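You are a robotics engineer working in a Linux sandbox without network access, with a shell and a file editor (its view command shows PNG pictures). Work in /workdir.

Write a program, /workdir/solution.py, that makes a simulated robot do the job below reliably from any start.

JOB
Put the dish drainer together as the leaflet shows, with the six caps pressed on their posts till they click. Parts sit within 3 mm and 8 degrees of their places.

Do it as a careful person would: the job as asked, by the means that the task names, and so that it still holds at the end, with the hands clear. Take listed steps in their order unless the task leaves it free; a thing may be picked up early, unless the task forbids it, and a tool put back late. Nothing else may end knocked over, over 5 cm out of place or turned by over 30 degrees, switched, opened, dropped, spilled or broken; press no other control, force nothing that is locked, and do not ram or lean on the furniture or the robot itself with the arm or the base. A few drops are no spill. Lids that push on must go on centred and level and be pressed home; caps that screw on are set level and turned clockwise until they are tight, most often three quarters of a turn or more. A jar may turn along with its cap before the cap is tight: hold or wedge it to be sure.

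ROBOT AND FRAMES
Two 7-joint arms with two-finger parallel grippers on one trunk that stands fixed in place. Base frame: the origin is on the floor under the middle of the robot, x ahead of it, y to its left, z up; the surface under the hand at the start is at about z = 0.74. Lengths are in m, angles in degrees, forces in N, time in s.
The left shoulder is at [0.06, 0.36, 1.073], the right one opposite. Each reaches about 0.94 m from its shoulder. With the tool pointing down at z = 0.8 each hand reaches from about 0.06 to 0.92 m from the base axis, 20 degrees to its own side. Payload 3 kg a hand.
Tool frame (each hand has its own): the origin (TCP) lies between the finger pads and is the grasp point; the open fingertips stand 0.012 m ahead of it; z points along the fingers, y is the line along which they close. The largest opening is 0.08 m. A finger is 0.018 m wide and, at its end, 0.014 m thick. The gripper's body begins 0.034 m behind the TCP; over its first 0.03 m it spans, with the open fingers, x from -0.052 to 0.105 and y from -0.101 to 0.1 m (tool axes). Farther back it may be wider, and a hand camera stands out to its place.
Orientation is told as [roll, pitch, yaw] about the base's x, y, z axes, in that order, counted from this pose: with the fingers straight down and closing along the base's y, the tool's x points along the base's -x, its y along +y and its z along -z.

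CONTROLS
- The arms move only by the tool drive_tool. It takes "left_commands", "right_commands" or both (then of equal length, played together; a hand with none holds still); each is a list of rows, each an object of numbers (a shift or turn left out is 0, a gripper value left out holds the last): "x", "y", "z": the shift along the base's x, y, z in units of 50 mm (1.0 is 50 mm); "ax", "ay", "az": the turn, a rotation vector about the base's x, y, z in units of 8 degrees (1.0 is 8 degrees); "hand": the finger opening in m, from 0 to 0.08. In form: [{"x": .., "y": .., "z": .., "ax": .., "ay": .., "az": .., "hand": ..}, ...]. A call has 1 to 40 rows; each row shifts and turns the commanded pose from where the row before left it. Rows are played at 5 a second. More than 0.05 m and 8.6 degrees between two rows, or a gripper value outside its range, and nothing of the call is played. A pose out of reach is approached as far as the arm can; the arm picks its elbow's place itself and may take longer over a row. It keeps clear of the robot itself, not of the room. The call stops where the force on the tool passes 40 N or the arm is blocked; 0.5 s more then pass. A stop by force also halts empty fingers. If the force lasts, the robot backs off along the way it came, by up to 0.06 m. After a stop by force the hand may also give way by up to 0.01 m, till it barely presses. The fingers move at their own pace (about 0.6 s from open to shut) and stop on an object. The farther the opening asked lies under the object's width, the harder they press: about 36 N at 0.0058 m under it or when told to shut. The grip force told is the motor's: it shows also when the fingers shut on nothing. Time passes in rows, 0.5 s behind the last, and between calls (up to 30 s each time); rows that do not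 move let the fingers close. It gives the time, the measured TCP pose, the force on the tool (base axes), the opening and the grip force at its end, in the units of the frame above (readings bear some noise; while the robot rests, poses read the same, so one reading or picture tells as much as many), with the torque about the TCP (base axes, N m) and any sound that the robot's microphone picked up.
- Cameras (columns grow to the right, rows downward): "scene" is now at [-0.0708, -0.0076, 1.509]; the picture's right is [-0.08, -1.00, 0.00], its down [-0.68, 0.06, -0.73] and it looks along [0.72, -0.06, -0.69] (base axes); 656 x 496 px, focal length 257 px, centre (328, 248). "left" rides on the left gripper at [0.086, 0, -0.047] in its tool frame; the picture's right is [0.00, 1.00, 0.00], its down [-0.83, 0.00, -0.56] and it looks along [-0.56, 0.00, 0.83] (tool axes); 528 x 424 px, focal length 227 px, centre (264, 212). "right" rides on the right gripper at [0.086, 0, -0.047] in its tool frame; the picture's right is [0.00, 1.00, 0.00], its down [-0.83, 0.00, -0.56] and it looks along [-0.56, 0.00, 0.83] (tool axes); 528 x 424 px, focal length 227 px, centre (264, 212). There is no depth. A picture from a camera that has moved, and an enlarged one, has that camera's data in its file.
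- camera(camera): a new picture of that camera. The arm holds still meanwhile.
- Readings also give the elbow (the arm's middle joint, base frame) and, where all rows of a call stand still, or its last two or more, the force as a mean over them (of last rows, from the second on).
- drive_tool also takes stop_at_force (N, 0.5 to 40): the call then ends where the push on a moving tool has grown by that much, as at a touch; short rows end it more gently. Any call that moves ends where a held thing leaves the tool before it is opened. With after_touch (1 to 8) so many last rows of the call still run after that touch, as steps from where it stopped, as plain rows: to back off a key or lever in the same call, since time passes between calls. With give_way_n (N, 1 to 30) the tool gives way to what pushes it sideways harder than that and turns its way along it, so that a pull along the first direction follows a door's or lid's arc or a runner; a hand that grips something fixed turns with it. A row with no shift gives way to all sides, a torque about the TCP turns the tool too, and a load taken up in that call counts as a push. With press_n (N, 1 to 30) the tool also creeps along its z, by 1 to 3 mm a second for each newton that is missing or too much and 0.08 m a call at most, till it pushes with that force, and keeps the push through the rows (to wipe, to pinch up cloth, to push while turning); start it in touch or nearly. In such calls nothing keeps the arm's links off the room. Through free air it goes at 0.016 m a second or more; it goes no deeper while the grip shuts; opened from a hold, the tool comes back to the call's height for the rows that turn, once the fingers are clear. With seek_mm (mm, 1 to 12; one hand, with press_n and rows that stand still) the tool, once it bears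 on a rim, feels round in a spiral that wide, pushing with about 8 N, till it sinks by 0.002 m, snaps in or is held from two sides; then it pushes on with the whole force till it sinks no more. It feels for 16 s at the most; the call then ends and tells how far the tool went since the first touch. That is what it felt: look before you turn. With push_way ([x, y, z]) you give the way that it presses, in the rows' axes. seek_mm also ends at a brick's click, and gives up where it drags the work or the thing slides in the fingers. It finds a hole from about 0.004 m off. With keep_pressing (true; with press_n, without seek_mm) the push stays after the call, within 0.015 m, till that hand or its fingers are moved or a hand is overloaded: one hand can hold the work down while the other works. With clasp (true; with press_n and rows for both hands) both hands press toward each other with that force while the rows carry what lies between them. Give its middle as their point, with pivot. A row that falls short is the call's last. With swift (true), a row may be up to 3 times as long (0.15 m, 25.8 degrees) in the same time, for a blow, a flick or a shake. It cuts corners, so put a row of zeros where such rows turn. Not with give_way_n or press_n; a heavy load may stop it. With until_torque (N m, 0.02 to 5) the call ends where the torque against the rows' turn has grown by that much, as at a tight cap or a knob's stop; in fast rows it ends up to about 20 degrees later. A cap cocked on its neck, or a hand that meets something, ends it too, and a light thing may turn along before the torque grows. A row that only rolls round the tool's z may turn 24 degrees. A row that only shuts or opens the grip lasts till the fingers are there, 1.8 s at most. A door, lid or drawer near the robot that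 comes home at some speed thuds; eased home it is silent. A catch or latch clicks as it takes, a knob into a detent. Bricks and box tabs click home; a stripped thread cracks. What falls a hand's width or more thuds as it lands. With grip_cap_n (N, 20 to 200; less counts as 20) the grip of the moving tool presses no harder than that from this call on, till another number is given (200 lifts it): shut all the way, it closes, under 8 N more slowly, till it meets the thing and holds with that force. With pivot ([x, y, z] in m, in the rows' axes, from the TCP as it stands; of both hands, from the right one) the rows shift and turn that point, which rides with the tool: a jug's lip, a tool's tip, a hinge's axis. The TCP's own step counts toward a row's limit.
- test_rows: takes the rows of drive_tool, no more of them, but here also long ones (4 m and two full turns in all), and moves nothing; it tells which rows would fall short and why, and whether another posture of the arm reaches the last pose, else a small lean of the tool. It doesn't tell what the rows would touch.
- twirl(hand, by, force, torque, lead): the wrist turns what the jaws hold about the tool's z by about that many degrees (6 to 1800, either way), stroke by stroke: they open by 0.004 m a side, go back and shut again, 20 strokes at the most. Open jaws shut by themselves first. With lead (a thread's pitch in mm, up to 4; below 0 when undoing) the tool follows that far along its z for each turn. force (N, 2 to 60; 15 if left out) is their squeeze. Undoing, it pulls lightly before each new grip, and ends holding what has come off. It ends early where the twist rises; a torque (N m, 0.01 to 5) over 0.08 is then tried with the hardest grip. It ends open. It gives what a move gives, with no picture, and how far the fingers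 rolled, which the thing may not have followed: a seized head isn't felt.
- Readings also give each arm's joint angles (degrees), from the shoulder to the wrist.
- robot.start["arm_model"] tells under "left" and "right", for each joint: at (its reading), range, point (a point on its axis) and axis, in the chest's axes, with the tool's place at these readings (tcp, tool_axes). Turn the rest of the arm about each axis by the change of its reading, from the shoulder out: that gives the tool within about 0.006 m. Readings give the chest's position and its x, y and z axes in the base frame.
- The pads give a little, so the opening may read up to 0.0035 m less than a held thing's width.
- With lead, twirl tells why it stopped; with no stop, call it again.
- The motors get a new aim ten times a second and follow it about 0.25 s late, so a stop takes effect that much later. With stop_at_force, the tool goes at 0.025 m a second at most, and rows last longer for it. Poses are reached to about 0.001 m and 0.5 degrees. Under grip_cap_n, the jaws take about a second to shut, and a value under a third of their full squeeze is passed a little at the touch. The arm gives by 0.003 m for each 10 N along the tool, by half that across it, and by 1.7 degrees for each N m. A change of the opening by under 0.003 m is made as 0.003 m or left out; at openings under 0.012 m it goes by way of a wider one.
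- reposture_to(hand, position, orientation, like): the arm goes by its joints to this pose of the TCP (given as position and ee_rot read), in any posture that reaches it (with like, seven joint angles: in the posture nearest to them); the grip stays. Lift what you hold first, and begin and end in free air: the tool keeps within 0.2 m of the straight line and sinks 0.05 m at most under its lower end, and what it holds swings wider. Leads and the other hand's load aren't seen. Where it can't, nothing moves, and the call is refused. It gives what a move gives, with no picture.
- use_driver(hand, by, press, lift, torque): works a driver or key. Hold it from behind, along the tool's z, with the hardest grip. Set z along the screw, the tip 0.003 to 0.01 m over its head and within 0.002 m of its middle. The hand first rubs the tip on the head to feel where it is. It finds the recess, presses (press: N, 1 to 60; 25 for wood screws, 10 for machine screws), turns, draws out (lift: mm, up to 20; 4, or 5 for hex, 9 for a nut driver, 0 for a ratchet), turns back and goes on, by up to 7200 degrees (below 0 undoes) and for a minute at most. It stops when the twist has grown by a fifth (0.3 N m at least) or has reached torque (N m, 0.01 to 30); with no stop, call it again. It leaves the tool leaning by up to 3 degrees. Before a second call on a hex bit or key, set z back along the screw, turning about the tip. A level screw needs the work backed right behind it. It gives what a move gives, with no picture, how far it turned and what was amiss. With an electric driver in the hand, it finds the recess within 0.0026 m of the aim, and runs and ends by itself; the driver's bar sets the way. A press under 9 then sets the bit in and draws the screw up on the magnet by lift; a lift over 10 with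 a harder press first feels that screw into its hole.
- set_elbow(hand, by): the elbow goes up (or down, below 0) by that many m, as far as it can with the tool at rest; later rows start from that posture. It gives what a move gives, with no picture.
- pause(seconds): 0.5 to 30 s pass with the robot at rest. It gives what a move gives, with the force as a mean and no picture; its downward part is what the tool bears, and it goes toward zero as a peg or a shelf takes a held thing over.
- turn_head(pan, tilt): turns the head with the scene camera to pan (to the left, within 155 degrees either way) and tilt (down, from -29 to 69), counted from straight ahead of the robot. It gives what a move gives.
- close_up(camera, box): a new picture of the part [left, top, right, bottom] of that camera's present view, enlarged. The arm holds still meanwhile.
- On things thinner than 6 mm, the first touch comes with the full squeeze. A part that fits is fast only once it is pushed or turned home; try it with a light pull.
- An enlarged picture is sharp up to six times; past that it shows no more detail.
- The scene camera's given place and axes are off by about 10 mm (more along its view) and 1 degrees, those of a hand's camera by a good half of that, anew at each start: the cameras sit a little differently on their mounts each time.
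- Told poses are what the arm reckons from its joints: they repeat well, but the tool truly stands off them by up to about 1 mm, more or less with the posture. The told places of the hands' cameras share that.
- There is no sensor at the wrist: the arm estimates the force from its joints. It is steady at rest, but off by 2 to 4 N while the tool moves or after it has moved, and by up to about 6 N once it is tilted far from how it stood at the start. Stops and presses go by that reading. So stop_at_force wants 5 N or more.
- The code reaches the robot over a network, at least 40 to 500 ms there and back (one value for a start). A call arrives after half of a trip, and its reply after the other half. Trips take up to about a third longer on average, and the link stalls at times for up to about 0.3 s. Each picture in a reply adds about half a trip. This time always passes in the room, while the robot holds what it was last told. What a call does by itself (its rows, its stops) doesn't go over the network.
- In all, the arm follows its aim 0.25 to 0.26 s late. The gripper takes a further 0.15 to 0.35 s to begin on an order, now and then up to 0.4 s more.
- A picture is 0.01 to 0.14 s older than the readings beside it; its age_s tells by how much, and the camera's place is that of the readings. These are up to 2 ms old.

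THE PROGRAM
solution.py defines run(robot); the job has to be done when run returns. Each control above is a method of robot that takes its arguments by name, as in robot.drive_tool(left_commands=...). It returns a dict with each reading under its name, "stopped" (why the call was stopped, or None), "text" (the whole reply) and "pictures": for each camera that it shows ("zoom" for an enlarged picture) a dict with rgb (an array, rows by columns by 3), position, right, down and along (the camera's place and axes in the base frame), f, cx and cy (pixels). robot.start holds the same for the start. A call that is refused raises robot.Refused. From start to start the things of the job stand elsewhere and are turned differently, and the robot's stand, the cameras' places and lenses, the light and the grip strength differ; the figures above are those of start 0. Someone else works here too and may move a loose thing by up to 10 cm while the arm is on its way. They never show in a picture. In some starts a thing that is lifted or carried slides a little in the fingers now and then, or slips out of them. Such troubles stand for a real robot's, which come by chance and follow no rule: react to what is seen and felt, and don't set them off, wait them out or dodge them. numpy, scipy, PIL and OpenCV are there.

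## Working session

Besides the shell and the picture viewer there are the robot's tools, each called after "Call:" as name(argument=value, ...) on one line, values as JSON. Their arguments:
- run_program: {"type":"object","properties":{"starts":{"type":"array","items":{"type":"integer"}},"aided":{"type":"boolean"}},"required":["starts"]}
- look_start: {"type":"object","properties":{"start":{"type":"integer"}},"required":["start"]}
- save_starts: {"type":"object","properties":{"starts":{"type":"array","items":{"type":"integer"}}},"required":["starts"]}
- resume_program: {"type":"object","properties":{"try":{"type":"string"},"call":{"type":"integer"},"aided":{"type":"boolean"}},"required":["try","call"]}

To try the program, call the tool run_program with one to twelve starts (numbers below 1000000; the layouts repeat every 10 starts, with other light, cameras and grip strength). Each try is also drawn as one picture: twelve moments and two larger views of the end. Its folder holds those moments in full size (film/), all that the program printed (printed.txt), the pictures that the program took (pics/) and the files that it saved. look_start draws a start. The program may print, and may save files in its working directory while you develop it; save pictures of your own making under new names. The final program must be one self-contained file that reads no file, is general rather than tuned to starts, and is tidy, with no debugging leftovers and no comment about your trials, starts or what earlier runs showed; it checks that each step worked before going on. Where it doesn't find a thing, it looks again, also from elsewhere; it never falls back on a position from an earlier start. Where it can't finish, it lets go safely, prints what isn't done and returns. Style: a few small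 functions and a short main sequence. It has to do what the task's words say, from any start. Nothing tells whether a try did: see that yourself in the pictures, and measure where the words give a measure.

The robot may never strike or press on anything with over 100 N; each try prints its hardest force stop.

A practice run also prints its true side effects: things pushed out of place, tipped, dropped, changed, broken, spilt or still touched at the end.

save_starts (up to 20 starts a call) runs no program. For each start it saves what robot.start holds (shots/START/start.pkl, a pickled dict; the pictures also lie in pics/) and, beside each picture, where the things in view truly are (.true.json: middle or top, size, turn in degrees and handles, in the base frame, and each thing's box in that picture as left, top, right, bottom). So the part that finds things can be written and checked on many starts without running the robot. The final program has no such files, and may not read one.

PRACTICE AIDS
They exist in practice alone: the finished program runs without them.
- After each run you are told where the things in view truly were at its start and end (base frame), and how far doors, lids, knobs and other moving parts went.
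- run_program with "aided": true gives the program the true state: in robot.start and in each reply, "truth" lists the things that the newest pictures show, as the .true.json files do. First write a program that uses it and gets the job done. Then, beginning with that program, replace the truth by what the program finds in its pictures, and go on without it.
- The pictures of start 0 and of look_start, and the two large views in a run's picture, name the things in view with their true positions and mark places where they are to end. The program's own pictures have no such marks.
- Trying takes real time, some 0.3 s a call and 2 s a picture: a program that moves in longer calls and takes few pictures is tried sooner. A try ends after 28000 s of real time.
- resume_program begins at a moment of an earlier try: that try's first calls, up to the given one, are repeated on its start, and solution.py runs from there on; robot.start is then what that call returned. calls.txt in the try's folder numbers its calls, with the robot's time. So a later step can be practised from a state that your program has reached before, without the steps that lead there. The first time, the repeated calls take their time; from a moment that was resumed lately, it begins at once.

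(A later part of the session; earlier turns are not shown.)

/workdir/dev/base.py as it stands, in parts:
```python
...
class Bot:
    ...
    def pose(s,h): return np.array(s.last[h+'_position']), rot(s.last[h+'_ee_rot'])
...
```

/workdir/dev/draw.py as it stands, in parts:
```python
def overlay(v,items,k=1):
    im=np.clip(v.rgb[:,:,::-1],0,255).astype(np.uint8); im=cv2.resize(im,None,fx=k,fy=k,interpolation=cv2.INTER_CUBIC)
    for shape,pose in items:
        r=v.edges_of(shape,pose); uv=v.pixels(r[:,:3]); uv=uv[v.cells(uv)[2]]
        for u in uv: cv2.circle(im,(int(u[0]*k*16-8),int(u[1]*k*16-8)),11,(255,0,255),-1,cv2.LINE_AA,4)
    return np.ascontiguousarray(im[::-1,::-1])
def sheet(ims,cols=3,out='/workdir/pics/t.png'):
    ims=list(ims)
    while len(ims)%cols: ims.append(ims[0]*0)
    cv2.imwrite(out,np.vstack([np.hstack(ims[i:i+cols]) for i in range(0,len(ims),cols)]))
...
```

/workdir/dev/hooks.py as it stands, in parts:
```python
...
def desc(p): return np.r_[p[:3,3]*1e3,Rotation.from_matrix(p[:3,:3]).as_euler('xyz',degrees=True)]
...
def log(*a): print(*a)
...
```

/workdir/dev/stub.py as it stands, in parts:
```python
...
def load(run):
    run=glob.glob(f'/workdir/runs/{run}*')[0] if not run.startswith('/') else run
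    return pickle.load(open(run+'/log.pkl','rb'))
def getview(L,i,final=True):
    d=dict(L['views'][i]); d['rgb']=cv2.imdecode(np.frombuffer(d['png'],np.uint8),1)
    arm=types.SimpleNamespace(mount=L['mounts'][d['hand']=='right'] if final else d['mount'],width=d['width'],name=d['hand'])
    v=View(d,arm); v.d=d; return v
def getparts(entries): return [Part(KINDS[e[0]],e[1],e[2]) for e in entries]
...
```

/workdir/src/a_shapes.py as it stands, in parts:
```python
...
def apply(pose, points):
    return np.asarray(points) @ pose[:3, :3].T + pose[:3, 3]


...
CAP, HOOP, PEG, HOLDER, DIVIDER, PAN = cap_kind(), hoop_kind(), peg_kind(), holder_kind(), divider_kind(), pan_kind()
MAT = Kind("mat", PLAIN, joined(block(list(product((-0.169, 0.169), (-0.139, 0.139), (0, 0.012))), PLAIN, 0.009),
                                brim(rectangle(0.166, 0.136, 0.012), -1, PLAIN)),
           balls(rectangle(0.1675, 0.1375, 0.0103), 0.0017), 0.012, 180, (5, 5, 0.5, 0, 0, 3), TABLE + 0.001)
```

```bash
cd /workdir; cat src/g_steps.py; cat src/z_run.py; cat dev/hooks.py; cat dev/resume.py; cat dev/stub.py; cat dev/t17.py
```

```text
# ---------------------------------------------------------------- handling one part

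@dataclass(eq=False)
class Place:
    kind: Kind
    pose: np.ndarray    # in the pan's frame
    seat: object        # the edges, in the pan's frame, that tell best where it is
    final: bool = True


def in_sight(bench, part, shape, others=None):
    """A shape in a part's frame, without what the other parts near it hide."""
    spheres = [body_at(other.kind, inv(part.pose) @ other.pose) + (0, 0, 0, 0.003 * other.held) for other in others or bench.others(part)
               if other.kind is not PAN and distance(other.pose, part.pose) < 0.22]
    return unhidden(shape, np.vstack([np.zeros((0, 4)), *spheres]))


def drainer(bench):
    """The edges of the pan and of the rails on it, in the pan's frame."""
    pan = bench.pan
    rails = [rail for rail in bench.mounted() if rail.kind in RAILS]
    return joined(in_sight(bench, pan, joined(PAN.shape, PAN.outline)),
                  *(moved(in_sight(bench, rail, rail.shape), inv(pan.pose) @ rail.pose) for rail in rails))


def follow_pan(bench, views):
    """Measures the drainer again; it lies loose on the table."""
    pose, sure = snap(views, drainer(bench), bench.pan.pose, (2, 2, 0.3, 0, 0, 0.5))
    log('  pan', views[0].id, desc(inv(bench.pan.pose) @ pose), round(sure, 2))
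    if sure < 0.17:
        raise Trouble("the pan is not where it was", bench.pan)
    bench.set_pan(pose)


def follow(bench, part, views):
    """Measures a loose part again, and what stands close to it."""
    before = part.pose
    pose, sure = near_guess(views, part.kind, before)
    log('  follow', [v.id for v in views], desc(inv(before) @ pose), round(sure, 2))
    if sure < 0.35:
        raise Trouble(f"the {part.kind.name} is not where it was", part)
    part.pose = pose
    for other in bench.loose(MAT, HOOP, CAP, PEG):
        if other is not part and gap(other.body, part.body) < 0.06:
            pose, sure = fit(views, other.shape, other.pose, np.minimum(other.kind.freedom, (2, 2, 0.3, 0.5, 0.5, 0.5)))
            other.pose = pose if sure > 0.5 else other.pose


def pick(bench, part, way):
    arm, grip = way.arm, way.grip
    part.pose = part.pose @ way.turn
    arm.opening = grip.opening
    travel(bench, arm, raised(part.pose @ grip.start, 0.05))
    views = [arm.look()]
    follow(bench, part, views)
    if crowding(arm, part.pose @ grip.start, grip.shutting, bench.obstacles(part) - (0, 0, 0, 0.001)) == np.inf:
        raise Trouble(f"the {part.kind.name} is too tight to take this way")
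    arm.drive(raised(part.pose @ grip.start, 0.022))
    if not arm.drive(part.pose @ grip.start, stop_at_force=10):
        raise Trouble(f"the fingers met something at the {part.kind.name}", part)
    views.append(arm.look(part.body))
    part.pose, sure = fit(views, part.shape, part.pose, part.kind.freedom, reach=0.002)
    offset = inv(arm.pose) @ part.pose @ grip.pose
    log('  grasp', views[-1].id, desc(offset), round(sure, 2))
    arm.fingers(0.0)
    pitch = Rotation.from_matrix(offset[:3, :3]).as_rotvec()[1]
    arm.load, arm.grip, part.held = part, grip, True
    arm.hold = twist([offset[0, 3], 0, offset[2, 3], 0, pitch, 0]) @ inv(grip.pose)
    log('  width', arm.width)
    if not arm.holding():
        raise Trouble(f"the fingers missed the {part.kind.name}")
    if not arm.drive(raised(arm.aim, max(part.kind.hidden, 0) + 0.008), pace=0.006):
        raise Trouble(f"the {part.kind.name} did not come up")


def sight(bench, arm, place):
    """Measures the place and the part in the fingers together; gives the place's pose."""
    part, goal = arm.load, bench.pan.pose @ place.pose
    views = [arm.look()]
    part.pose = arm.pose @ arm.hold
    follow_pan(bench, views)
    low = part.kind.body[part.kind.body[:, 2] < 0.02]
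    views.append(arm.look(np.vstack([apply(pose, low[:, :3]) for pose in (goal, arm.pose @ arm.hold)])))
    seat, sure = fit(views, in_sight(bench, bench.pan, place.seat, [part]), bench.pan.pose, (0.5, 0.5, 0.02, 0, 0, 0.1), goal, 0.0015)
    log('  seat', [v.id for v in views], desc(inv(bench.pan.pose @ place.pose) @ seat @ place.pose), round(sure, 2))
    tight, sure = fit(views, part.kind.shape, arm.pose @ arm.hold, (0.3, 1, 0.02, 1, 0.5, 1), arm.pose)
    loose, also = fit(views, part.kind.shape, tight, (2, 1, 2, 1, 2, 1), arm.pose)
    log('  hold', desc(inv(arm.pose) @ tight @ inv(arm.hold)), round(sure, 2), 'loose',
        desc(inv(arm.pose) @ loose @ inv(tight) @ arm.pose), round(also, 2))
    arm.hold = inv(arm.pose) @ (loose if also > sure + 0.08 else tight)
    return seat @ place.pose


def lower(arm, tool, lead):
    """Lowers the hand to a tool pose as long as the part yields; tells how far short it ends."""
    for _ in range(3):
        before = arm.pose[2, 3] - tool[2, 3]
        arrived = arm.drive(at_height(arm.aim, tool[2, 3] - 0.001), pace=0.002 if lead < 0.03 else 0.004, stop_at_force=10)
        short = arm.pose[2, 3] - tool[2, 3]
        log('  short', round(short * 1e3, 1), (arm.pose[:2, 3] - tool[:2, 3]) * 1e3, force(arm))
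        if arrived or short < 0.002 or short > min(before, lead) - 0.001:
            break
    return short


def insert(bench, arm, place):
    """Brings the held part over its place and lowers it in, feeling for the hole."""
    kind, grip = arm.load.kind, arm.grip
    way = best_way(arm, kind, bench.pan.pose @ place.pose, inv(arm.hold), [grip.loose], bench.obstacles(arm.load), kind.drop)
    if way is None:
        raise Trouble(f"the {kind.name} can't be put in as it is held")
    turn, drop = way.turn, way.height
    lead = kind.lead * place.final
    log('  way', round(way.cost, 1), drop, tdesc(bench.pan.pose @ place.pose @ turn @ inv(arm.hold)))
    travel(bench, arm, raised(bench.pan.pose @ place.pose @ turn @ inv(arm.hold), lead + 0.008))
    for shift in [(0, 0, 0), (0, 0, 0), *0.0013 * circle(6)]:
        if not arm.holding():
            raise Trouble(f"the {kind.name} has slipped out")
        tool = sight(bench, arm, place) @ frame(*shift) @ turn @ inv(arm.hold)
        log('  correct', desc(inv(raised(tool, lead + 0.008)) @ arm.aim))
        arm.drive(raised(tool, lead + 0.004))
        if lower(arm, raised(tool, drop), lead - drop) < max(0.002, lead - drop - 0.004):
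            return tool
        arm.drive(raised(tool, lead + 0.008), pace=0.006)
    raise Trouble(f"the {kind.name} does not go in")


def press(arm, depth):
    """Pushes down step by step; true as soon as something snaps."""
    for _ in range(round(depth / 0.002)):
        if "snap" in arm.text or "click" in arm.text:
            break
        arm.drive(raised(arm.aim, -0.002))
        log('   press', round(arm.pose[2, 3] * 1e3, 1), force(arm))
    return "snap" in arm.text or "click" in arm.text


def release(bench, arm, pose):
    part, top = arm.load, apply(pose, arm.load.kind.body[:, :3])[:, 2].max()
    arm.drive(at_height(arm.aim, arm.pose[2, 3]))
    arm.fingers(arm.grip.loose)
    part.pose, part.held, arm.load = pose, False, None
    arm.drive(at_height(arm.aim, max(top + 0.035, arm.aim[2, 3] + 0.03)), pace=0.012)


def inspect(bench, arm, part, place):
    """How high a part stands over its place."""
    views = [arm.look()]
    follow_pan(bench, views)
    views.append(arm.look(part.body))
    part.pose = goal = bench.pan.pose @ place.pose
    shape, tilt = in_sight(bench, part, part.shape), 0 if part.kind in RAILS else 1
    seated = fit(views, shape, goal, (0.5, 0.5, 0.5, tilt, tilt, 0.5), reach=0.002)
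    high = search(views, shape, [goal], np.outer(np.arange(0.002, part.kind.lead + 0.002, 0.001), UP), 0.001)[0][1]
    high = fit(views, shape, high, (0.5, 0.5, 2, 2, 2, 1), reach=0.002)
    part.pose, sure = high if high[1] > seated[1] + 0.08 else seated
    log('  inspect', [v.id for v in views], desc(inv(goal) @ seated[0]), round(seated[1], 2), desc(inv(goal) @ high[0]), round(high[1], 2))
    if sure < 0.3:
        raise Trouble(f"the {part.kind.name} is not in its place", part)
    return part.pose[2, 3] - goal[2, 3]


def put(bench, arm, place):
    part = arm.load
    insert(bench, arm, place)
    if part.kind is CAP and place.final:
        log('  snapped', press(arm, 0.014))
    release(bench, arm, bench.pan.pose @ place.pose)
    inspect(bench, arm, part, place)
    if place.final:
        part.place = place.pose


def draw_forward(bench, rail):
    """Slides a rail away from the tall parts behind it, under the fingertips."""
    arm, obstacles = bench.left, bench.obstacles(rail)
    rail.pose = rail.pose @ frame(yaw=180 * (abs(heading(rail.pose)) > 90))
    touches = [hand(0, y, 0.014 + tip_depth(pitch), 0, pitch) for pitch in (-20, -12, 0) for y in (0, 0.012, 0.025)]
    touch = max(touches, key=lambda touch: arm.room(rail.pose @ touch, 0.06, obstacles))
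    log('draw', tdesc(touch), arm.room(rail.pose @ touch, 0.06, obstacles))
    arm.opening = 0.06
    travel(bench, arm, raised(rail.pose @ touch, 0.04))
    follow(bench, rail, [arm.look()])
    arm.drive(raised(rail.pose @ touch, 0.005))
    arm.drive(raised(rail.pose @ touch, -0.002), pace=0.002)
    rail.pose = rail.pose @ frame(-0.07)
    arm.drive(raised(rail.pose @ touch, -0.002), pace=0.006, press_n=8, push_way=[0, 0, -1])
    arm.drive(raised(arm.aim, 0.06))
    follow(bench, rail, [arm.look()])


def easiest(bench, parts, place):
    """Of these parts, the one that is easiest to bring to a place, and the way to take it."""
    for _ in range(12):
        best = None, None
        for part in parts:
            way = plan(bench, part, part.pose, bench.pan.pose @ place.pose, place.kind.drop, best[1].cost if best[1] else np.inf)
            best = (part, way) if way else best
        if best[1] is None or confirmed(bench, best[1].arm, best[1].tool, best[1].put):
            return best
    return None, None


def relocate(bench, part):
    """Looks for a part round where it was last seen."""
    arm = bench.left if part.pose[1, 3] > bench.pan.pose[1, 3] - 0.02 else bench.right
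    centre = np.r_[part.pose[:2, 3], TABLE]
    views = tour(bench, arm, centre, 0.26, [(-35, 0), (0, 10), (35, 0)])
    found = find(views, part.kind, centre, 0.13, all_yaws(part.kind), 1, [o for o in bench.others(part) if o.kind is not PAN and part.kind is not PAN])
    log('  relocate', [v.id for v in views], desc(part.pose), [desc(f.pose) for f in found])
    if not found:
        raise Trouble(f"the {part.kind.name} is not to be found")
    if part.kind is PAN:
        bench.set_pan(found[0].pose)
    part.pose = found[0].pose


def recover(bench, trouble):
    """Gets the hands clear after a trouble and looks for what may have moved."""
    part = trouble.part
    for arm in bench.arms:
        if arm.load and not arm.holding():
            part, arm.load = arm.load, None
            part.pose, part.held = arm.pose @ arm.hold, False
            arm.fingers(arm.grip.loose)
        if arm.aim[2, 3] < TABLE + 0.17:
            arm.drive(at_height(arm.aim, TABLE + 0.17), pace=0.015)
    if part:
        relocate(bench, part)


def advance(bench, place):
    """Does the next thing that brings a part to this place."""
    for arm in bench.arms:
        if arm.load:
            return put(bench, arm, bench.goal)
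    parts = sorted(bench.loose(place.kind), key=lambda part: part.pose[0, 3])
    part, way = easiest(bench, parts[:1] if place.kind in RAILS else parts, place)
    if not way and place.kind in RAILS:
        return draw_forward(bench, parts[0])
    if not way and place.kind is CAP:
        place = RELAY
        part, way = easiest(bench, parts, place)
    if not way:
        raise Trouble(f"no way to put the {place.kind.name} in")
    log(part.kind.name, way.arm.name, 'call', _calls[0], 'cost', round(way.cost, 1), tdesc(way.tool), way.grip.opening, way.grip.slide, place.final)
    bench.goal = place
    pick(bench, part, way)


def mount(bench, place):
    done, troubles = len(bench.mounted()), 0
    while len(bench.mounted()) == done:
        try:
            advance(bench, place)
        except Trouble as trouble:
            log('TROUBLE', trouble, 'call', _calls[0])
            troubles += 1
            if troubles > 3:
                raise
            recover(bench, trouble)


def pull_pan(bench, edge):
    """Draws the pan to the table's front, where both arms reach all of it."""
    arm, pan = bench.left, bench.pan
    hook = hand(-0.091, 0.005, 0.011 + tip_depth(-15), 0, -15)
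    goal = frame(edge[0, 3] + 0.10, pan.pose[1, 3], pan.pose[2, 3], heading(pan.pose))
    arm.opening = 0.05
    travel(bench, arm, raised(pan.pose @ frame(0.008) @ hook, 0.05))
    follow_pan(bench, [arm.look()])
    arm.drive(raised(pan.pose @ frame(0.008) @ hook, 0.015))
    if not arm.drive(pan.pose @ frame(0.008) @ hook, stop_at_force=10):
        raise Trouble("the fingers met something in the pan", pan)
    arm.drive(goal @ hook, pace=0.008)
    arm.drive(goal @ frame(0.006) @ hook, raised(goal @ frame(0.006) @ hook, 0.06), pace=0.015)
    pan.pose = goal
    pan.pose, sure = near_guess(tour(bench, arm, pan.middle, 0.24, [(-30, 10)]), PAN, goal)
    log('pulled', desc(inv(goal) @ pan.pose), sure)


def places():
    """All places, in the leaflet's order."""
    rails = [Place(kind, frame(x, RAIL_Y, SHOULDER), PAN.shape) for kind, x in zip((PLATE_RAIL, PLATE_RAIL, CUP_RAIL), RAIL_X)]
    rear, middle, front = (moved(place.kind.shape, place.pose) for place in rails)
    return [*rails,
            *(Place(CAP, frame(x, y, RAIL_TOP), pin(x, y, RAIL_TOP)) for x, y in POSTS),
            *(Place(HOOP, frame(RAIL_X[0] / 2, RAIL_Y + y, RAIL_TOP - 0.012), joined(rear, middle)) for y in HOOP_Y),
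            *(Place(PEG, frame(RAIL_X[2], RAIL_Y + y, RAIL_TOP - 0.012), front) for y in PEG_Y),
            Place(HOLDER, frame(*SOCKET, PAN_FLOOR), PAN.shape),
            Place(DIVIDER, frame(*SOCKET, PAN_FLOOR + 0.003), moved(HOLDER.shape, frame(*SOCKET, PAN_FLOOR)))]


RELAY = Place(CAP, frame(RAIL_X[2], RAIL_Y - 0.034, RAIL_TOP), moved(CUP_RAIL.shape, frame(RAIL_X[2], RAIL_Y, SHOULDER)), False)


def run(robot):
    bench = Bench(robot)
    if not restore(bench):
        pull_pan(bench, survey_all(bench))
    for place in places()[len(bench.mounted()):]:
        checkpoint(bench)
        mount(bench, place)


# ================================================================ dev hooks
import pickle as _pickle, time as _time, traceback as _tb, types as _types
np.set_printoptions(precision=2, suppress=True, linewidth=200)
def desc(p): return np.r_[p[:3,3]*1e3,Rotation.from_matrix(p[:3,:3]).as_euler('xyz',degrees=True)]
def tdesc(p): return desc(p@np.diag([-1.,1,-1,1]))
_LOG={'views':[],'states':[]}
_calls=[0]
import sys,io; _OUT=io.StringIO()
class _Spy:
    def __init__(s,r): s._r=r; s.start=r.start; s.Refused=r.Refused
    def __getattr__(s,n):
        f=getattr(s._r,n)
        def g(**k):
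            _calls[0]+=1
            r=f(**k)
            if r.get('stopped'): print('   call',_calls[0],'t',r.get('clock'),'STOP',str(r['stopped'])[:150])
            t=r['text'].lower()
            for w in ('click','thud','crack','sound','heard'):
                if w in t: i=t.index(w); print('   call',_calls[0],'SOUND',r.get('heard')); break
            return r
        return g
_vinit=View.__init__
def _vi(s,picture,arm):
    _vinit(s,picture,arm); s.id=len(_LOG['views'])
    d={k:v for k,v in picture.items() if k!='rgb'}; d['png']=cv2.imencode('.png',picture['rgb'])[1].tobytes()
    d.update(hand=arm.name,width=arm.width,mount=arm.mount,call=_calls[0],hold=arm.hold if arm.load else None,
             parts=[(p.kind.name,p.pose,p.place,p is arm.load) for p in _B[0].parts])
    _LOG['views'].append(d)
View.__init__=_vi
_B=[None]
_binit=Bench.__init__
def _bi(s,robot): _binit(s,robot); _B[0]=s
Bench.__init__=_bi
_cal=calibrate
def calibrate(arm,views,parts):
    try: _cal(arm,views,parts)
    finally: print('cal',arm.name,[v.id for v in views],desc(inv(MOUNT)@arm.mount),np.array([[support([v],p.shape,p.pose) for p in parts] for v in views]).mean(1))
_run=run
def run(robot):
    t=_time.time(); _so=sys.stdout; sys.stdout=_OUT
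    try: _run(_Spy(robot))
    except Exception: print(_tb.format_exc())
    finally:
        _LOG['parts']=[(p.kind.name,p.pose,p.place) for p in _B[0].parts]
        _LOG['mounts']=[a.mount for a in _B[0].arms]; _LOG['wall']=_B[0].right.wall
        _pickle.dump(_LOG,open('log.pkl','wb')); open('log.txt','w').write(_OUT.getvalue()); sys.stdout=_so; print('calls',_calls[0],'views',len(_LOG['views']),'real',round(_time.time()-t),'mounted',len(_B[0].mounted()),[l[8:60] for l in _OUT.getvalue().split('\n') if l.startswith('TROUBLE')][:6],_OUT.getvalue()[-90:] if 'Traceback' in _OUT.getvalue() else '')
def log(*a): print(*a)
_RESUME=None
def checkpoint(bench):
    _LOG['states'].append(dict(call=_calls[0],parts=[(p.kind.name,p.pose.tolist(),None if p.place is None else p.place.tolist()) for p in bench.parts],
        arms=[dict(mount=a.mount.tolist(),bias=a.bias.tolist(),aim=a.aim.tolist(),wall=float(a.wall),opening=float(a.opening)) for a in bench.arms]))
def restore(bench):
    if _RESUME is None: return False
    K={k.name:k for k in (PLATE_RAIL,CUP_RAIL,CAP,HOOP,PEG,HOLDER,DIVIDER,PAN,MAT)}
    bench.parts=[Part(K[n],np.array(p),None if q is None else np.array(q)) for n,p,q in _RESUME['parts']]
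    for a,d in zip(bench.arms,_RESUME['arms']):
        for k,v in d.items(): setattr(a,k,np.array(v) if isinstance(v,list) else v)
    bench.left.robot.start.setdefault('pictures',{})
    for h in ('left','right'): bench.left.robot.start['pictures'][h]=dict(f=226.8,rgb=np.zeros((424,528,3)))
    _calls[0]=_RESUME['call']
    return True
def force(arm): return arm.text[arm.text.index(arm.name+'_ft'):].split('\n')[0].split(':')[1]
# resume.py RUN n : writes dev/state.py (a hook) for the checkpoint with n parts mounted
import sys,pickle,glob
L=pickle.load(open(glob.glob(f'/workdir/runs/{sys.argv[1]}*')[0]+'/log.pkl','rb'))
s=[s for s in L['states'] if sum(p[2] is not None for p in s['parts'])==int(sys.argv[2])][0]
open('/workdir/dev/state.py','w').write('_RESUME='+repr(s)+'\n'); print('call',s['call'])
import sys,types,pickle,glob,json,time,numpy as np,cv2
exec(''.join(open(f).read() for f in sorted(glob.glob('/workdir/src/[a-z]_*.py'))),globals())
np.set_printoptions(precision=2,suppress=True,linewidth=180)
def mkarm(cal=(0,)*6,w=.08):
    c=np.array(cal)*1e-3
    return types.SimpleNamespace(mount=MOUNT@twist(np.r_[c[:3],-c[3:]]),width=w,name='x')
exec(open('/workdir/dev/draw.py').read(),globals())
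KINDS={k.name:k for k in (PLATE_RAIL,CUP_RAIL,CAP,HOOP,PEG,HOLDER,DIVIDER,PAN,MAT)}
def load(run):
    run=glob.glob(f'/workdir/runs/{run}*')[0] if not run.startswith('/') else run
    return pickle.load(open(run+'/log.pkl','rb'))
def getview(L,i,final=True):
    d=dict(L['views'][i]); d['rgb']=cv2.imdecode(np.frombuffer(d['png'],np.uint8),1)
    arm=types.SimpleNamespace(mount=L['mounts'][d['hand']=='right'] if final else d['mount'],width=d['width'],name=d['hand'])
    v=View(d,arm); v.d=d; return v
def getparts(entries): return [Part(KINDS[e[0]],e[1],e[2]) for e in entries]
def tdesc(p): return desc(p@np.diag([-1.,1,-1,1]))
# t17.py RUN:ids[:half] ... : runs find_stray on logged relocate views
exec(open('/workdir/dev/stub.py').read())
ims=[]
for a in sys.argv[1:]:
    r,ids,name=a.split(':'); L=load(r); ids=list(map(int,ids.split(','))); vs=[getview(L,i) for i in ids]
    P=getparts(vs[0].d['parts']); c=vs[1].camera; aim=c[:3,3]+c[:3,2]*(.75-c[2,3])/c[2,2]
    part=min([p for p in P if name in p.kind.name and p.place is None],key=lambda p:norm(p.middle[:2]-aim[:2])); part.stray=True
    for v,o in product(vs,P):
        if o is not part and o.kind.colour==part.kind.colour: v.cover(o.body+(0,0,0,.002))
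    t=time.time(); print([len(c) for c in clouds(vs,part.kind.colour,part.middle,.14)],end=' ')
    pose,s=find_stray(vs,part,.14); print(a,desc(pose),round(s,2),round(time.time()-t,1))
    for v in vs[:2]:
        im=overlay(v,[(part.shape,pose)],2); c=np.clip((v.size-v.pixels(apply(pose,(0,0,part.kind.height/2))))*2,0,v.size*2).astype(int)
        im=cv2.copyMakeBorder(im,200,200,200,200,0); ims.append(im[c[1]+70:c[1]+330,c[0]+20:c[0]+380])
sheet(ims,4)
```

```bash
cd /workdir; ls runs | tail -30; ls runs/022_start30; cat runs/022_start30/log.txt | head -80; cat dev/draw.py; cat dev/t14.py; cat dev/t7.py
```

```text
010_start12
010_start13
010_start14
010_start15
010_start16
010_start17
010_start18
010_start19
011_start15
012_start1
013_start15
014_start15
015_start15
016_start15
017_start15
018_start15
019_start15
020_start15
021_start20
021_start22
021_start23
022_start30
022_start31
022_start32
022_start33
022_start34
022_start36
022_start37
022_start38
022_start39
calls.txt
film
film.png
log.pkl
log.txt
pics
printed.txt
solution.py
cal right [1, 2, 3, 4, 5, 6, 7] [-0.4  -3.64 -2.59  0.54  0.33  0.18] [0.62 0.69 0.7  0.69 0.75 0.68 0.68]
cal left [11, 12, 13, 14, 15, 16, 17] [-7.32 -0.75 16.1  -0.32  0.36 -0.14] [0.89 0.91 0.9  0.94 0.96 0.88 0.91]
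  pan 23 [-0.16  0.09 -0.02  0.    0.   -0.08] 0.81
pulled [ 4.9   0.39  0.26  0.   -0.    0.13] 0.81528956
plate rail left call 59 cost 6.0 [615.34 295.83 759.32   0.     0.   -88.3 ] 0.028 0.0 True
  follow [25] [-0.16 -0.08  0.24  0.    0.   -0.02] 0.96
  grasp 26 [-0.24  0.49 -0.12  0.04  0.1  -0.01] 0.9
  width 0.0213
  way 0.5 0.0 [723.27   3.03 787.8    0.    -0.1  -89.87]
  pan 27 [ 0.15 -0.08 -0.29  0.   -0.    0.05] 0.74
  seat [27, 28] [-0.01  0.1  -0.    0.   -0.    0.02] 0.82
  hold [ 0.2   0.02  0.    0.61 -0.37 -0.03] 0.82 loose [-0.06  0.02  0.08  0.18 -0.05 -0.  ] 0.8
  correct [ 0.13 -0.39 -0.11  0.48 -0.2   0.11]
  short 0.2 [-0.49  0.02]  [0.9, -0.4, 0.5]
  pan 29 [-0.   -0.01 -0.3   0.   -0.   -0.03] 0.77
  inspect [29, 30] [ 0.11  0.2  -0.18 -0.    0.   -0.07] 0.88 [ 0.01  0.2  -0.19 -0.03  0.49 -0.08] 0.87
plate rail left call 78 cost 3.6 [668.91 310.43 760.87   0.   -10.   -88.31] 0.036 0.0 True
  follow [31] [-0.2  -0.04 -0.38  0.   -0.   -0.03] 0.9
  grasp 32 [ 0.58  0.01  0.32  0.12 -0.12  0.08] 0.85
  width 0.0213
  way 1.3 0.0 [645.35  15.   789.12   0.    -9.88 -89.85]
  pan 33 [ 0.27  0.02 -0.11  0.   -0.    0.08] 0.89
  seat [33, 34] [-0.16  0.01  0.    0.   -0.   -0.02] 0.75
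  hold [-0.37  0.05  0.    0.85 -0.07 -0.06] 0.61 loose [-0.16  0.07  0.13  0.13  0.05 -0.07] 0.61
  correct [-0.46  0.16  0.07  0.85 -0.23  0.01]
  short 0.3 [0.73 0.48]  [0.0, -1.6, 3.0]
  pan 35 [-0.33 -0.06  0.23  0.   -0.   -0.05] 0.76
  inspect [35, 36] [ 0.21  0.38 -0.14 -0.    0.   -0.04] 0.77 [ 0.16  0.4  -0.13 -0.01  0.23 -0.04] 0.77
draw [  0.    25.    28.35   0.   -20.     0.  ] 0.01674492596965436
  follow [37] [-0.34 -0.25  0.11  0.   -0.   -0.02] 0.96
  follow [38] [ 2.22 -0.97 -0.23  0.   -0.    0.16] 0.96
cup rail left call 104 cost 1.2 [655.17 295.97 759.43   0.     0.   -88.2 ] 0.036 0.0 True
  follow [39] [ 0.1   0.03 -0.    0.    0.    0.02] 0.93
  grasp 40 [-0.24 -0.04 -0.36 -0.1  -0.11 -0.05] 0.85
  width 0.0211
  way 0.5 0.0 [573.28   2.47 787.09   0.     0.11 -89.81]
  pan 41 [-0.11  0.39  0.01  0.    0.   -0.08] 0.79
  seat [41, 42] [-0.11  0.02 -0.    0.    0.   -0.  ] 0.54
  hold [-0.17 -0.04 -0.    0.32  0.09  0.04] 0.55 loose [-0.04  0.02  0.03  0.26  0.05 -0.01] 0.55
  correct [-0.42 -0.12  0.12  0.22 -0.04  0.04]
  short 0.1 [ 0.52 -0.04]  [1.4, -1.5, 1.2]
  pan 43 [ 0.01 -0.16 -0.17  0.    0.    0.05] 0.78
  inspect [43, 44] [ 0.38 -0.09 -0.15  0.    0.   -0.07] 0.59 [ 0.21 -0.01 -0.09  0.08  0.8  -0.06] 0.59
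cap right call 124 cost 4.9 [ 798.51 -309.02  761.25    0.    -12.    -45.  ] 0.032 0 True
  follow [45] [-0.4  -0.57  0.17 -0.    0.   -0.  ] 0.74
  grasp 46 [ 0.55  1.04 -1.18  0.06 -0.06 -0.07] 0.78
  width 0.0164
  way 4.1 0.0 [723.01  81.69 802.36  -0.   -11.94  90.16]
  pan 47 [ 0.88  0.09  0.51  0.   -0.   -0.1 ] 0.72
  seat [47, 48] [-0.01  0.48  0.   -0.   -0.    0.  ] 0.52
  hold [ 0.    0.45 -0.    0.27 -0.16 -0.06] 0.82 loose [ 0.21  0.01 -0.14  0.11 -0.32 -0.02] 0.81
  correct [ 1.21  2.07  0.17  0.49 -0.17 -0.12]
  short 2.4 [ 0.04 -1.21]  [-1.7, -0.7, 6.8]
   press 805.2  [-1.4, -1.1, 9.4]
   call 138 SOUND snap
   press 804.3  [-2.6, -4.5, 11.6]
  snapped True
  pan 49 [-0.01  0.05  0.13  0.   -0.    0.01] 0.7
  inspect [49, 50] [ 0.04  0.07  0.53 -0.32 -0.23  0.  ] 0.92 [ 0.04 -0.12  0.66 -0.33 -0.27  0.  ] 0.92
cap right call 145 cost 2.5 [ 663.82 -548.78  757.05   -0.      0.     75.  ] 0.032 0 True
  follow [51] [ 0.31  0.28 -0.48  0.    0.   -0.  ] 0.79
  grasp 52 [-0.59  0.09 -0.31  0.05  0.   -0.03] 0.85
  width 0.0166
  way 2.0 0.0 [646.12  80.25 802.12  -0.    -0.    90.06]
  pan 53 [ 0.51  0.06  0.18 -0.   -0.    0.08] 0.72
  seat [53, 54] [-0.21  0.02  0.   -0.   -0.    0.  ] 0.64
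  hold [-0.12  0.37 -0.    0.4   0.07  0.01] 0.85 loose [ 0.23  0.01 -0.15  0.11  0.14 -0.  ] 0.87
  correct [ 0.61  0.84  0.34  0.42 -0.02  0.05]
  short 1.4 [ 0.45 -0.12]  [-1.4, -2.3, 8.2]
   press 803.6  [-3.1, -3.6, 10.5]
   call 159 SOUND snap
   press 802.5  [-2.7, -3.7, 11.3]
  snapped True
  pan 55 [ 0.05  0.01  0.1  -0.   -0.   -0.06] 0.69
  inspect [55, 56] [-0.16  0.07  0.12 -0.25 -0.3   0.  ] 0.92 [-0.14 -0.02  0.22 -0.23 -0.39  0.  ] 0.92
cap right call 166 cost 4.2 [ 641.6  -349.53  760.88    0.     -6.    -60.  ] 0.032 0 True
  follow [57] [ 0.18 -0.13  0.09  0.   -0.   -0.  ] 0.82
  grasp 58 [ 0.03  0.36 -1.33  0.3  -0.14  0.  ] 0.75
  width 0.0164
  way 3.2 0.0 [574.62  80.96 802.25  -0.    -5.86  90.09]
def overlay(v,items,k=1):
    im=np.clip(v.rgb[:,:,::-1],0,255).astype(np.uint8); im=cv2.resize(im,None,fx=k,fy=k,interpolation=cv2.INTER_CUBIC)
    for shape,pose in items:
        r=v.edges_of(shape,pose); uv=v.pixels(r[:,:3]); uv=uv[v.cells(uv)[2]]
        for u in uv: cv2.circle(im,(int(u[0]*k*16-8),int(u[1]*k*16-8)),11,(255,0,255),-1,cv2.LINE_AA,4)
    return np.ascontiguousarray(im[::-1,::-1])
def sheet(ims,cols=3,out='/workdir/pics/t.png'):
    ims=list(ims)
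    while len(ims)%cols: ims.append(ims[0]*0)
    cv2.imwrite(out,np.vstack([np.hstack(ims[i:i+cols]) for i in range(0,len(ims),cols)]))
def desc(p): return np.r_[p[:3,3]*1e3,Rotation.from_matrix(p[:3,:3]).as_euler('xyz',degrees=True)]
exec(open('/workdir/dev/t7.py').read().split("if __name__")[0])
L=load(sys.argv[1]); b=mkbench(L)
for p in b.loose(CAP):
    for pl in (places()[8],RELAY):
        t=time.time(); w=plan(b,p,p.pose,b.pan.pose@pl.pose)
        print(desc(p.pose).round(),w and (round(w.cost,1),tdesc(w.tool).round(),tdesc(w.put).round(),w.grip.slide,tdesc(w.grip.pose)),round(time.time()-t,1))
exec(open('/workdir/dev/stub.py').read())
def mkbench(L):
    st=pickle.load(open('shots/0/start.pkl','rb')); b=Bench(types.SimpleNamespace(start=st)); b.parts=getparts(L['parts']); b.right.wall=L.get('wall',-.65); return b
def why(arm,tool,opening,b,skip):
    out=[]
    for h in (0,.012,.025,.045,.07):
        pose=raised(tool,h)
        for p in b.parts:
            if p is skip: continue
            o=p.body; local=apply(inv(pose),o[:,:3]); boxes=np.vstack([PALM,finger_boxes(opening)])
            d=norm(np.maximum(np.maximum(boxes[:,0]-local[:,None],local[:,None]-boxes[:,1]),0),axis=2)-o[:,3:]
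            out.append((round(d.min()*1e3,1),p.kind.name,int(d.min(0).argmin()),h))
        w=arm.wrist(pose); _,r,low=apply(pose,PALM_CORNERS).min(0)
        out+= [(round((low-TABLE-.006)*1e3,1),'table',0,h),(round((r-arm.wall)*1e3,1),'wall',0,h),(round((w[1]-.08-arm.wall)*1e3,1),'wristwall',0,h)]
    return sorted(out)[:2], round(arm.spare_reach(tool),3), round(arm.wound(tool))
if __name__=='__main__':
    L=load('009_start1'); b=mkbench(L); b.right.wall=-.71; b.pan.pose[0,3]=.632
    for p in b.parts: print(p.kind.name,desc(p.pose).round())
    p=sorted(b.all(PLATE_RAIL),key=lambda p:p.pose[0,3])[0]
    for g in p.kind.grips[:4]:
        for t in turns(p.kind): print(tdesc(p.pose@t@g.pose).round(),why(b.left,p.pose@t@g.pose,g.opening,b,p))
    for x in RAIL_X:
      for g in p.kind.grips[:2]:
        for t in turns(p.kind):
            T=b.pan.pose@frame(x,RAIL_Y,SHOULDER)@t@g.pose; print(tdesc(T).round(),why(b.left,T,g.width+.01,b,p))
    p=sorted(b.all(CAP),key=lambda p:p.pose[1,3])[0]
    for g in p.kind.grips[4:9:2]:
        for t in turns(p.kind)[::2]: print(tdesc(p.pose@t@g.pose).round(),why(b.right,p.pose@t@g.pose,g.opening,b,p))
```

View /workdir/start0/pics/000_scene.png

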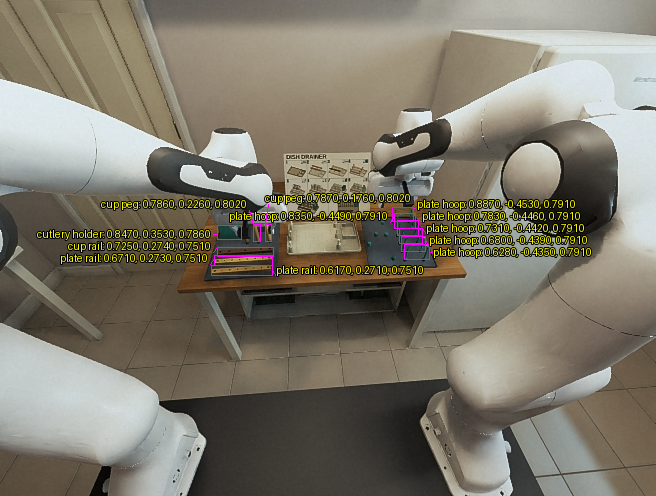

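```bash
cd /workdir; cat dev/show.py; python3 - <<'E'
exec(open('/workdir/dev/stub.py').read())
L=load('022_start30')
print(len(L['views']))
for i in (9,10,18,19): print(i, L['views'][i]['hand'])
ims=[overlay(getview(L,i),[],1) for i in (4,9,14,19,len(L['views'])-20,len(L['views'])-6)]
ims=[cv2.resize(i,(528,424)) for i in ims]
sheet(ims,3)
E
cat shots/0/*scene*.true.json 2>/dev/null | head -c 600; ls shots/0 shots/0/pics
```

```text
# show.py RUN ids [cols] [raw] : overlays of the parts as known at the NEXT view
exec(open('/workdir/dev/stub.py').read())
L=load(sys.argv[1]); ims=[]; mode=sys.argv[4] if len(sys.argv)>4 else ''
for i in map(int,sys.argv[2].split(',')):
    v=getview(L,i); j=i+1
    while j<len(L['views']) and L['views'][j]['call']==L['views'][j-1]['call']+1: j+=1
    nxt=L['views'][j] if j<len(L['views']) and mode!='final' else None
    E=nxt['parts'] if nxt else L['parts']; items=[]
    for e in E:
        p=Part(KINDS[e[0]],e[1])
        if nxt and e[3] and v.d['hold'] is not None: p.pose=v.tool@nxt['hold']
        items.append((p.shape,p.pose))
    im=overlay(v,[] if mode=='raw' else items); cv2.putText(im,f"{i} c{v.d['call']}",(5,18),0,.6,(0,255,255),2); ims.append(im)
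sheet(ims,int(sys.argv[3]) if len(sys.argv)>3 else 3)
147
9 right
10 left
18 left
19 left
shots/0:
pics
start.pkl

shots/0/pics:
000_left.json
000_left.png
000_left.true.json
000_right.json
000_right.png
000_right.true.json
000_scene.json
000_scene.png
000_scene.true.json
```

View /workdir/pics/t.png

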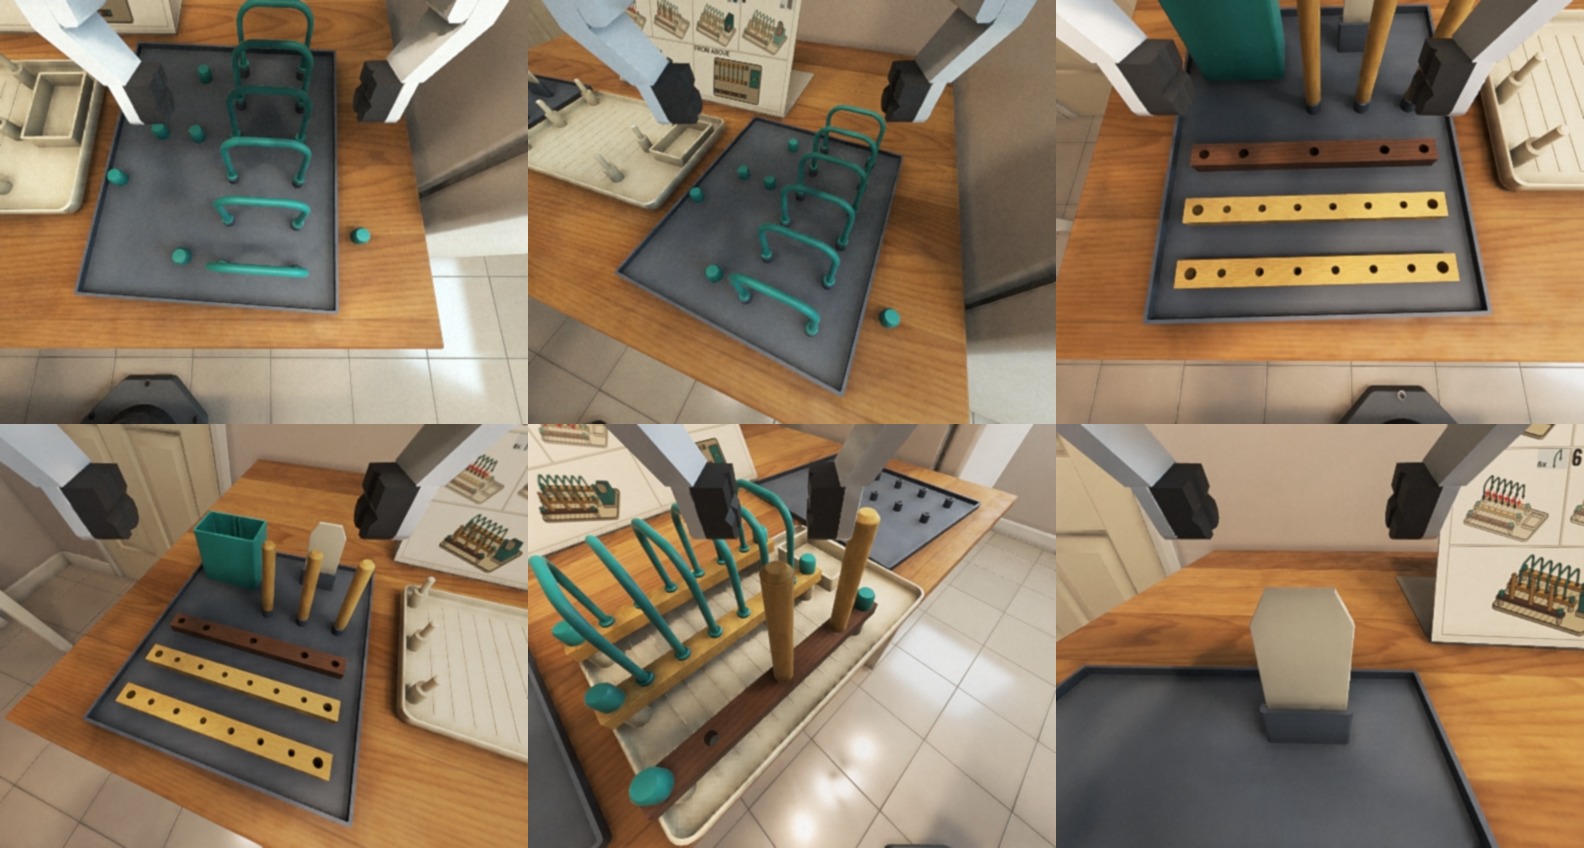

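```bash
cd /workdir; cat dev/t13.py | head -20; python3 - <<'E'
exec(open('/workdir/dev/stub.py').read())
import os
seen={}
for r in sorted(glob.glob('/workdir/runs/0*'),reverse=True):
    if not os.path.exists(r+'/log.pkl'): continue
    s=int(r.split('start')[-1])%10
    if s in seen: continue
    try: L=load(r)
    except Exception as e: continue
    vs=[v for v in L.get('views',[]) if isinstance(v,dict) and 'parts' in v and any(p[0]=='pan' for p in v['parts'])]
    if not vs: continue
    P=getparts(vs[0]['parts'])
    if sum(p.kind is CAP for p in P)<6 or any(p.place is not None for p in P): continue
    seen[s]=r
    pan=[p for p in P if p.kind is PAN][0]; mats=sorted([p for p in P if p.kind is MAT],key=lambda p:p.pose[1,3])
    print(s,r[-11:],'pan',desc(pan.pose)[[0,1,5]].round(),'mats',[desc(m.pose)[[0,1,5]].round() for m in mats],'wall',round(L.get('wall',0),3))
    print('   caps rel mat',[tuple((apply(inv(mats[0].pose),p.pose[:3,3])[:2]*1e3).round().astype(int).tolist()) for p in P if p.kind is CAP])
E
```

```text
# support statistics over logged views: held part, newly placed part, pan; with a displaced control
exec(open('/workdir/dev/stub.py').read())
import collections
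for r in sys.argv[1].split(','):
    L=load(r); R=collections.defaultdict(list); V=L['views']
    for i in range(27,len(V)-1):
        d,n=V[i],V[i+1]
        if n['call']==d['call']+1 or i>int(sys.argv[2]): continue
        v=getview(L,i); pair=[getview(L,i-1),v] if V[i-1]['call']==d['call']-1 else [v]
        if d['hold'] is not None:
            k=KINDS[[p[0] for p in d['parts'] if p[3]][0]]
            pose,s=fit(pair,k.shape,v.tool@d['hold'],(1,1,.02,1,1,1),v.tool); R[k.name+' held'].append((s,0))
        else:
            ch=[(a,b) for a,b in zip(d['parts'],n['parts']) if a[0] not in('pan','mat')]
            a,b=min(ch,key=lambda e:norm(e[1][1][:2,3]-v.tool[:2,3]))
            p=Part(KINDS[b[0]],b[1]); s=fit(pair,p.shape,p.pose,p.kind.freedom,reach=.0015)[1]
            c=near_guess(pair[:1],p.kind,frame(.018,.03)@p.pose)[1]
            R[p.kind.name+(' placed' if b[2] is not None else ' loose')].append((s,c))
    print(r,' | '.join(f"{k} {np.min(x,0)[0]:.2f}/{np.mean(x,0)[0]:.2f}"+(f" c{np.max(x,0)[1]:.2f}" if 'loose' in k else '') for k,x in sorted(R.items())))
9 022_start39 pan [795. -13.  -0.] mats [array([ 761., -356.,    5.]), array([749., 331.,  -3.])] wall -0.6
   caps rel mat [(-189, -40), (12, 51), (40, 88), (-48, 82), (-107, 61), (11, 123)]
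8 022_start38 pan [796.  89.  -0.] mats [array([ 761., -262.,    3.]), array([745., 450.,   1.])] wall -0.504
   caps rel mat [(124, 30), (142, 78), (35, 27), (-81, 31), (-124, 120), (70, 114)]
7 022_start37 pan [796.  39.   0.] mats [array([ 758., -292.,    0.]), array([753., 389.,  -1.])] wall -0.553
   caps rel mat [(88, 43), (-74, 131), (-145, 114), (-42, 19), (37, -125), (47, 80)]
6 022_start36 pan [794. -11.  -0.] mats [array([ 768., -348.,   -1.]), array([757., 320.,  -0.])] wall -0.61
   caps rel mat [(31, 26), (-156, -83), (-120, 61), (-17, 47), (49, 88), (18, -127)]
4 022_start34 pan [796. -63.  -0.] mats [array([ 757., -390.,    0.]), array([777., 271.,  -1.])] wall -0.662
   caps rel mat [(35, 56), (-100, -171), (-25, 125), (-120, 83), (-38, 67), (-47, -128)]
3 022_start33 pan [793.  40.   0.] mats [array([ 760., -319.,   -6.]), array([745., 363.,   1.])] wall -0.539
   caps rel mat [(131, 78), (-58, 59), (-40, 123), (110, 20), (-127, 86), (38, 93)]
2 022_start32 pan [796. -11.  -0.] mats [array([ 757., -340.,    0.]), array([776., 330.,  -0.])] wall -0.598
   caps rel mat [(81, 47), (7, 35), (-91, 61), (-126, 74), (65, -128), (87, 113)]
1 022_start31 pan [ 794. -112.    0.] mats [array([ 756., -459.,    2.]), array([757., 218.,   0.])] wall -0.713
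   caps rel mat [(-146, 171), (26, 24), (48, 123), (-75, 88), (90, 103), (29, -127)]
0 022_start30 pan [794. -62.   0.] mats [array([ 759., -391.,   -4.]), array([746., 277.,   2.])] wall -0.662
   caps rel mat [(-84, -164), (122, 39), (31, 37), (-120, 33), (-33, 124), (34, 84)]
5 015_start15 pan [637.  87.  -0.] mats [array([ 768., -236.,   -3.]), array([758., 416.,  -3.])] wall 0
   caps rel mat [(46, 15), (-18, 125), (-153, 47), (-72, 86), (45, 113), (34, 72)]
```

```bash
cd /workdir; python3 - <<'E'
import glob,re,collections,numpy as np
S=collections.defaultdict(list)
for f in glob.glob('runs/022*/log.txt'):
    kind=None
    for l in open(f):
        m=re.match(r'(plate rail|cup rail|cap|hoop|peg|holder|divider) (left|right) call \d+ cost ([\d.]+)',l)
        if m: kind=m.group(1); S[kind,'cost'].append(float(m.group(3)))
        w=l.split()
        if not w or not kind: continue
        if w[0] in('follow','grasp','pan','seat'): S[kind,w[0]].append(float(w[-1]))
        if w[0]=='hold': S[kind,'hold'].append(float(w[-1]))
        if w[0]=='inspect': S[kind,'inspect'].append(float(re.findall(r'\] ([\d.]+) \[',l)[-1]))
for k in sorted(S):
    v=np.sort(S[k]); print(k,len(v),v[:4],np.median(v).round(2),v[-1])
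E
```

```text
('cap', 'cost') 40 [2.  2.1 2.1 2.5] 5.75 21.2
('cap', 'follow') 40 [0.   0.63 0.64 0.66] 0.75 0.83
('cap', 'grasp') 39 [0.54 0.63 0.64 0.65] 0.8 0.89
('cap', 'hold') 39 [0.5  0.54 0.71 0.74] 0.83 0.91
('cap', 'inspect') 39 [0.75 0.8  0.81 0.85] 0.89 0.93
('cap', 'pan') 78 [0.54 0.55 0.57 0.57] 0.68 0.78
('cap', 'seat') 39 [0. 0. 0. 0.] 0.7 0.86
('cup rail', 'cost') 14 [1.1 1.2 1.2 1.3] 1.35 9.9
('cup rail', 'follow') 15 [0.05 0.09 0.1  0.16] 0.46 0.93
('cup rail', 'grasp') 9 [0.36 0.38 0.52 0.57] 0.6 0.86
('cup rail', 'hold') 9 [0.26 0.27 0.39 0.39] 0.42 0.55
('cup rail', 'inspect') 9 [0.29 0.29 0.4  0.43] 0.52 0.71
('cup rail', 'pan') 18 [0.78 0.78 0.79 0.79] 0.84 0.89
('cup rail', 'seat') 9 [0.5  0.51 0.52 0.53] 0.54 0.63
('divider', 'cost') 3 [5.6 7.3 8.4] 7.3 8.4
('divider', 'follow') 3 [0.72 0.77 0.83] 0.77 0.83
('divider', 'grasp') 3 [0.66 0.72 0.75] 0.72 0.75
('divider', 'hold') 3 [0.71 0.74 0.8 ] 0.74 0.8
('divider', 'inspect') 3 [0.59 0.76 0.79] 0.76 0.79
('divider', 'pan') 6 [0.31 0.41 0.42 0.43] 0.42 0.49
('divider', 'seat') 3 [0.44 0.63 0.63] 0.63 0.63
('holder', 'cost') 3 [3.  6.8 7.2] 6.8 7.2
('holder', 'follow') 3 [0.56 0.64 0.81] 0.64 0.81
('holder', 'grasp') 3 [0.67 0.71 0.73] 0.71 0.73
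('holder', 'hold') 3 [0.53 0.6  0.72] 0.6 0.72
('holder', 'inspect') 3 [0.56 0.59 0.61] 0.59 0.61
('holder', 'pan') 6 [0.29 0.33 0.37 0.44] 0.4 0.45
('holder', 'seat') 3 [0.08 0.2  0.31] 0.2 0.31
('hoop', 'cost') 24 [1.3 1.3 1.8 5.3] 6.15 10.9
('hoop', 'follow') 24 [0.52 0.55 0.56 0.58] 0.6 0.67
('hoop', 'grasp') 24 [0.56 0.57 0.58 0.59] 0.62 0.77
('hoop', 'hold') 24 [0.59 0.59 0.6  0.61] 0.64 0.8
('hoop', 'inspect') 23 [0.59 0.62 0.63 0.63] 0.69 0.75
('hoop', 'pan') 47 [0.5  0.52 0.53 0.54] 0.61 0.79
('hoop', 'seat') 24 [0.36 0.42 0.43 0.44] 0.64 0.87
('peg', 'cost') 9 [0.1 0.1 0.1 0.2] 0.3 0.7
('peg', 'follow') 9 [0.4  0.69 0.7  0.74] 0.77 0.85
('peg', 'grasp') 9 [0.38 0.65 0.69 0.7 ] 0.75 0.85
('peg', 'hold') 10 [0.6  0.62 0.63 0.63] 0.7 0.8
('peg', 'inspect') 9 [0.78 0.8  0.81 0.81] 0.82 0.88
('peg', 'pan') 19 [0.47 0.5  0.5  0.51] 0.56 0.65
('peg', 'seat') 10 [0.5  0.51 0.51 0.58] 0.6 0.74
('plate rail', 'cost') 21 [3.1 3.5 3.6 3.6] 5.7 11.6
('plate rail', 'follow') 39 [0.   0.54 0.54 0.58] 0.93 0.97
('plate rail', 'grasp') 20 [0.34 0.44 0.46 0.52] 0.76 0.98
('plate rail', 'hold') 18 [0.32 0.37 0.45 0.5 ] 0.64 0.85
('plate rail', 'inspect') 18 [0.47 0.52 0.57 0.65] 0.82 0.91
('plate rail', 'pan') 36 [0.67 0.68 0.7  0.74] 0.8 0.89
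('plate rail', 'seat') 18 [0.5  0.57 0.6  0.63] 0.72 0.9
```

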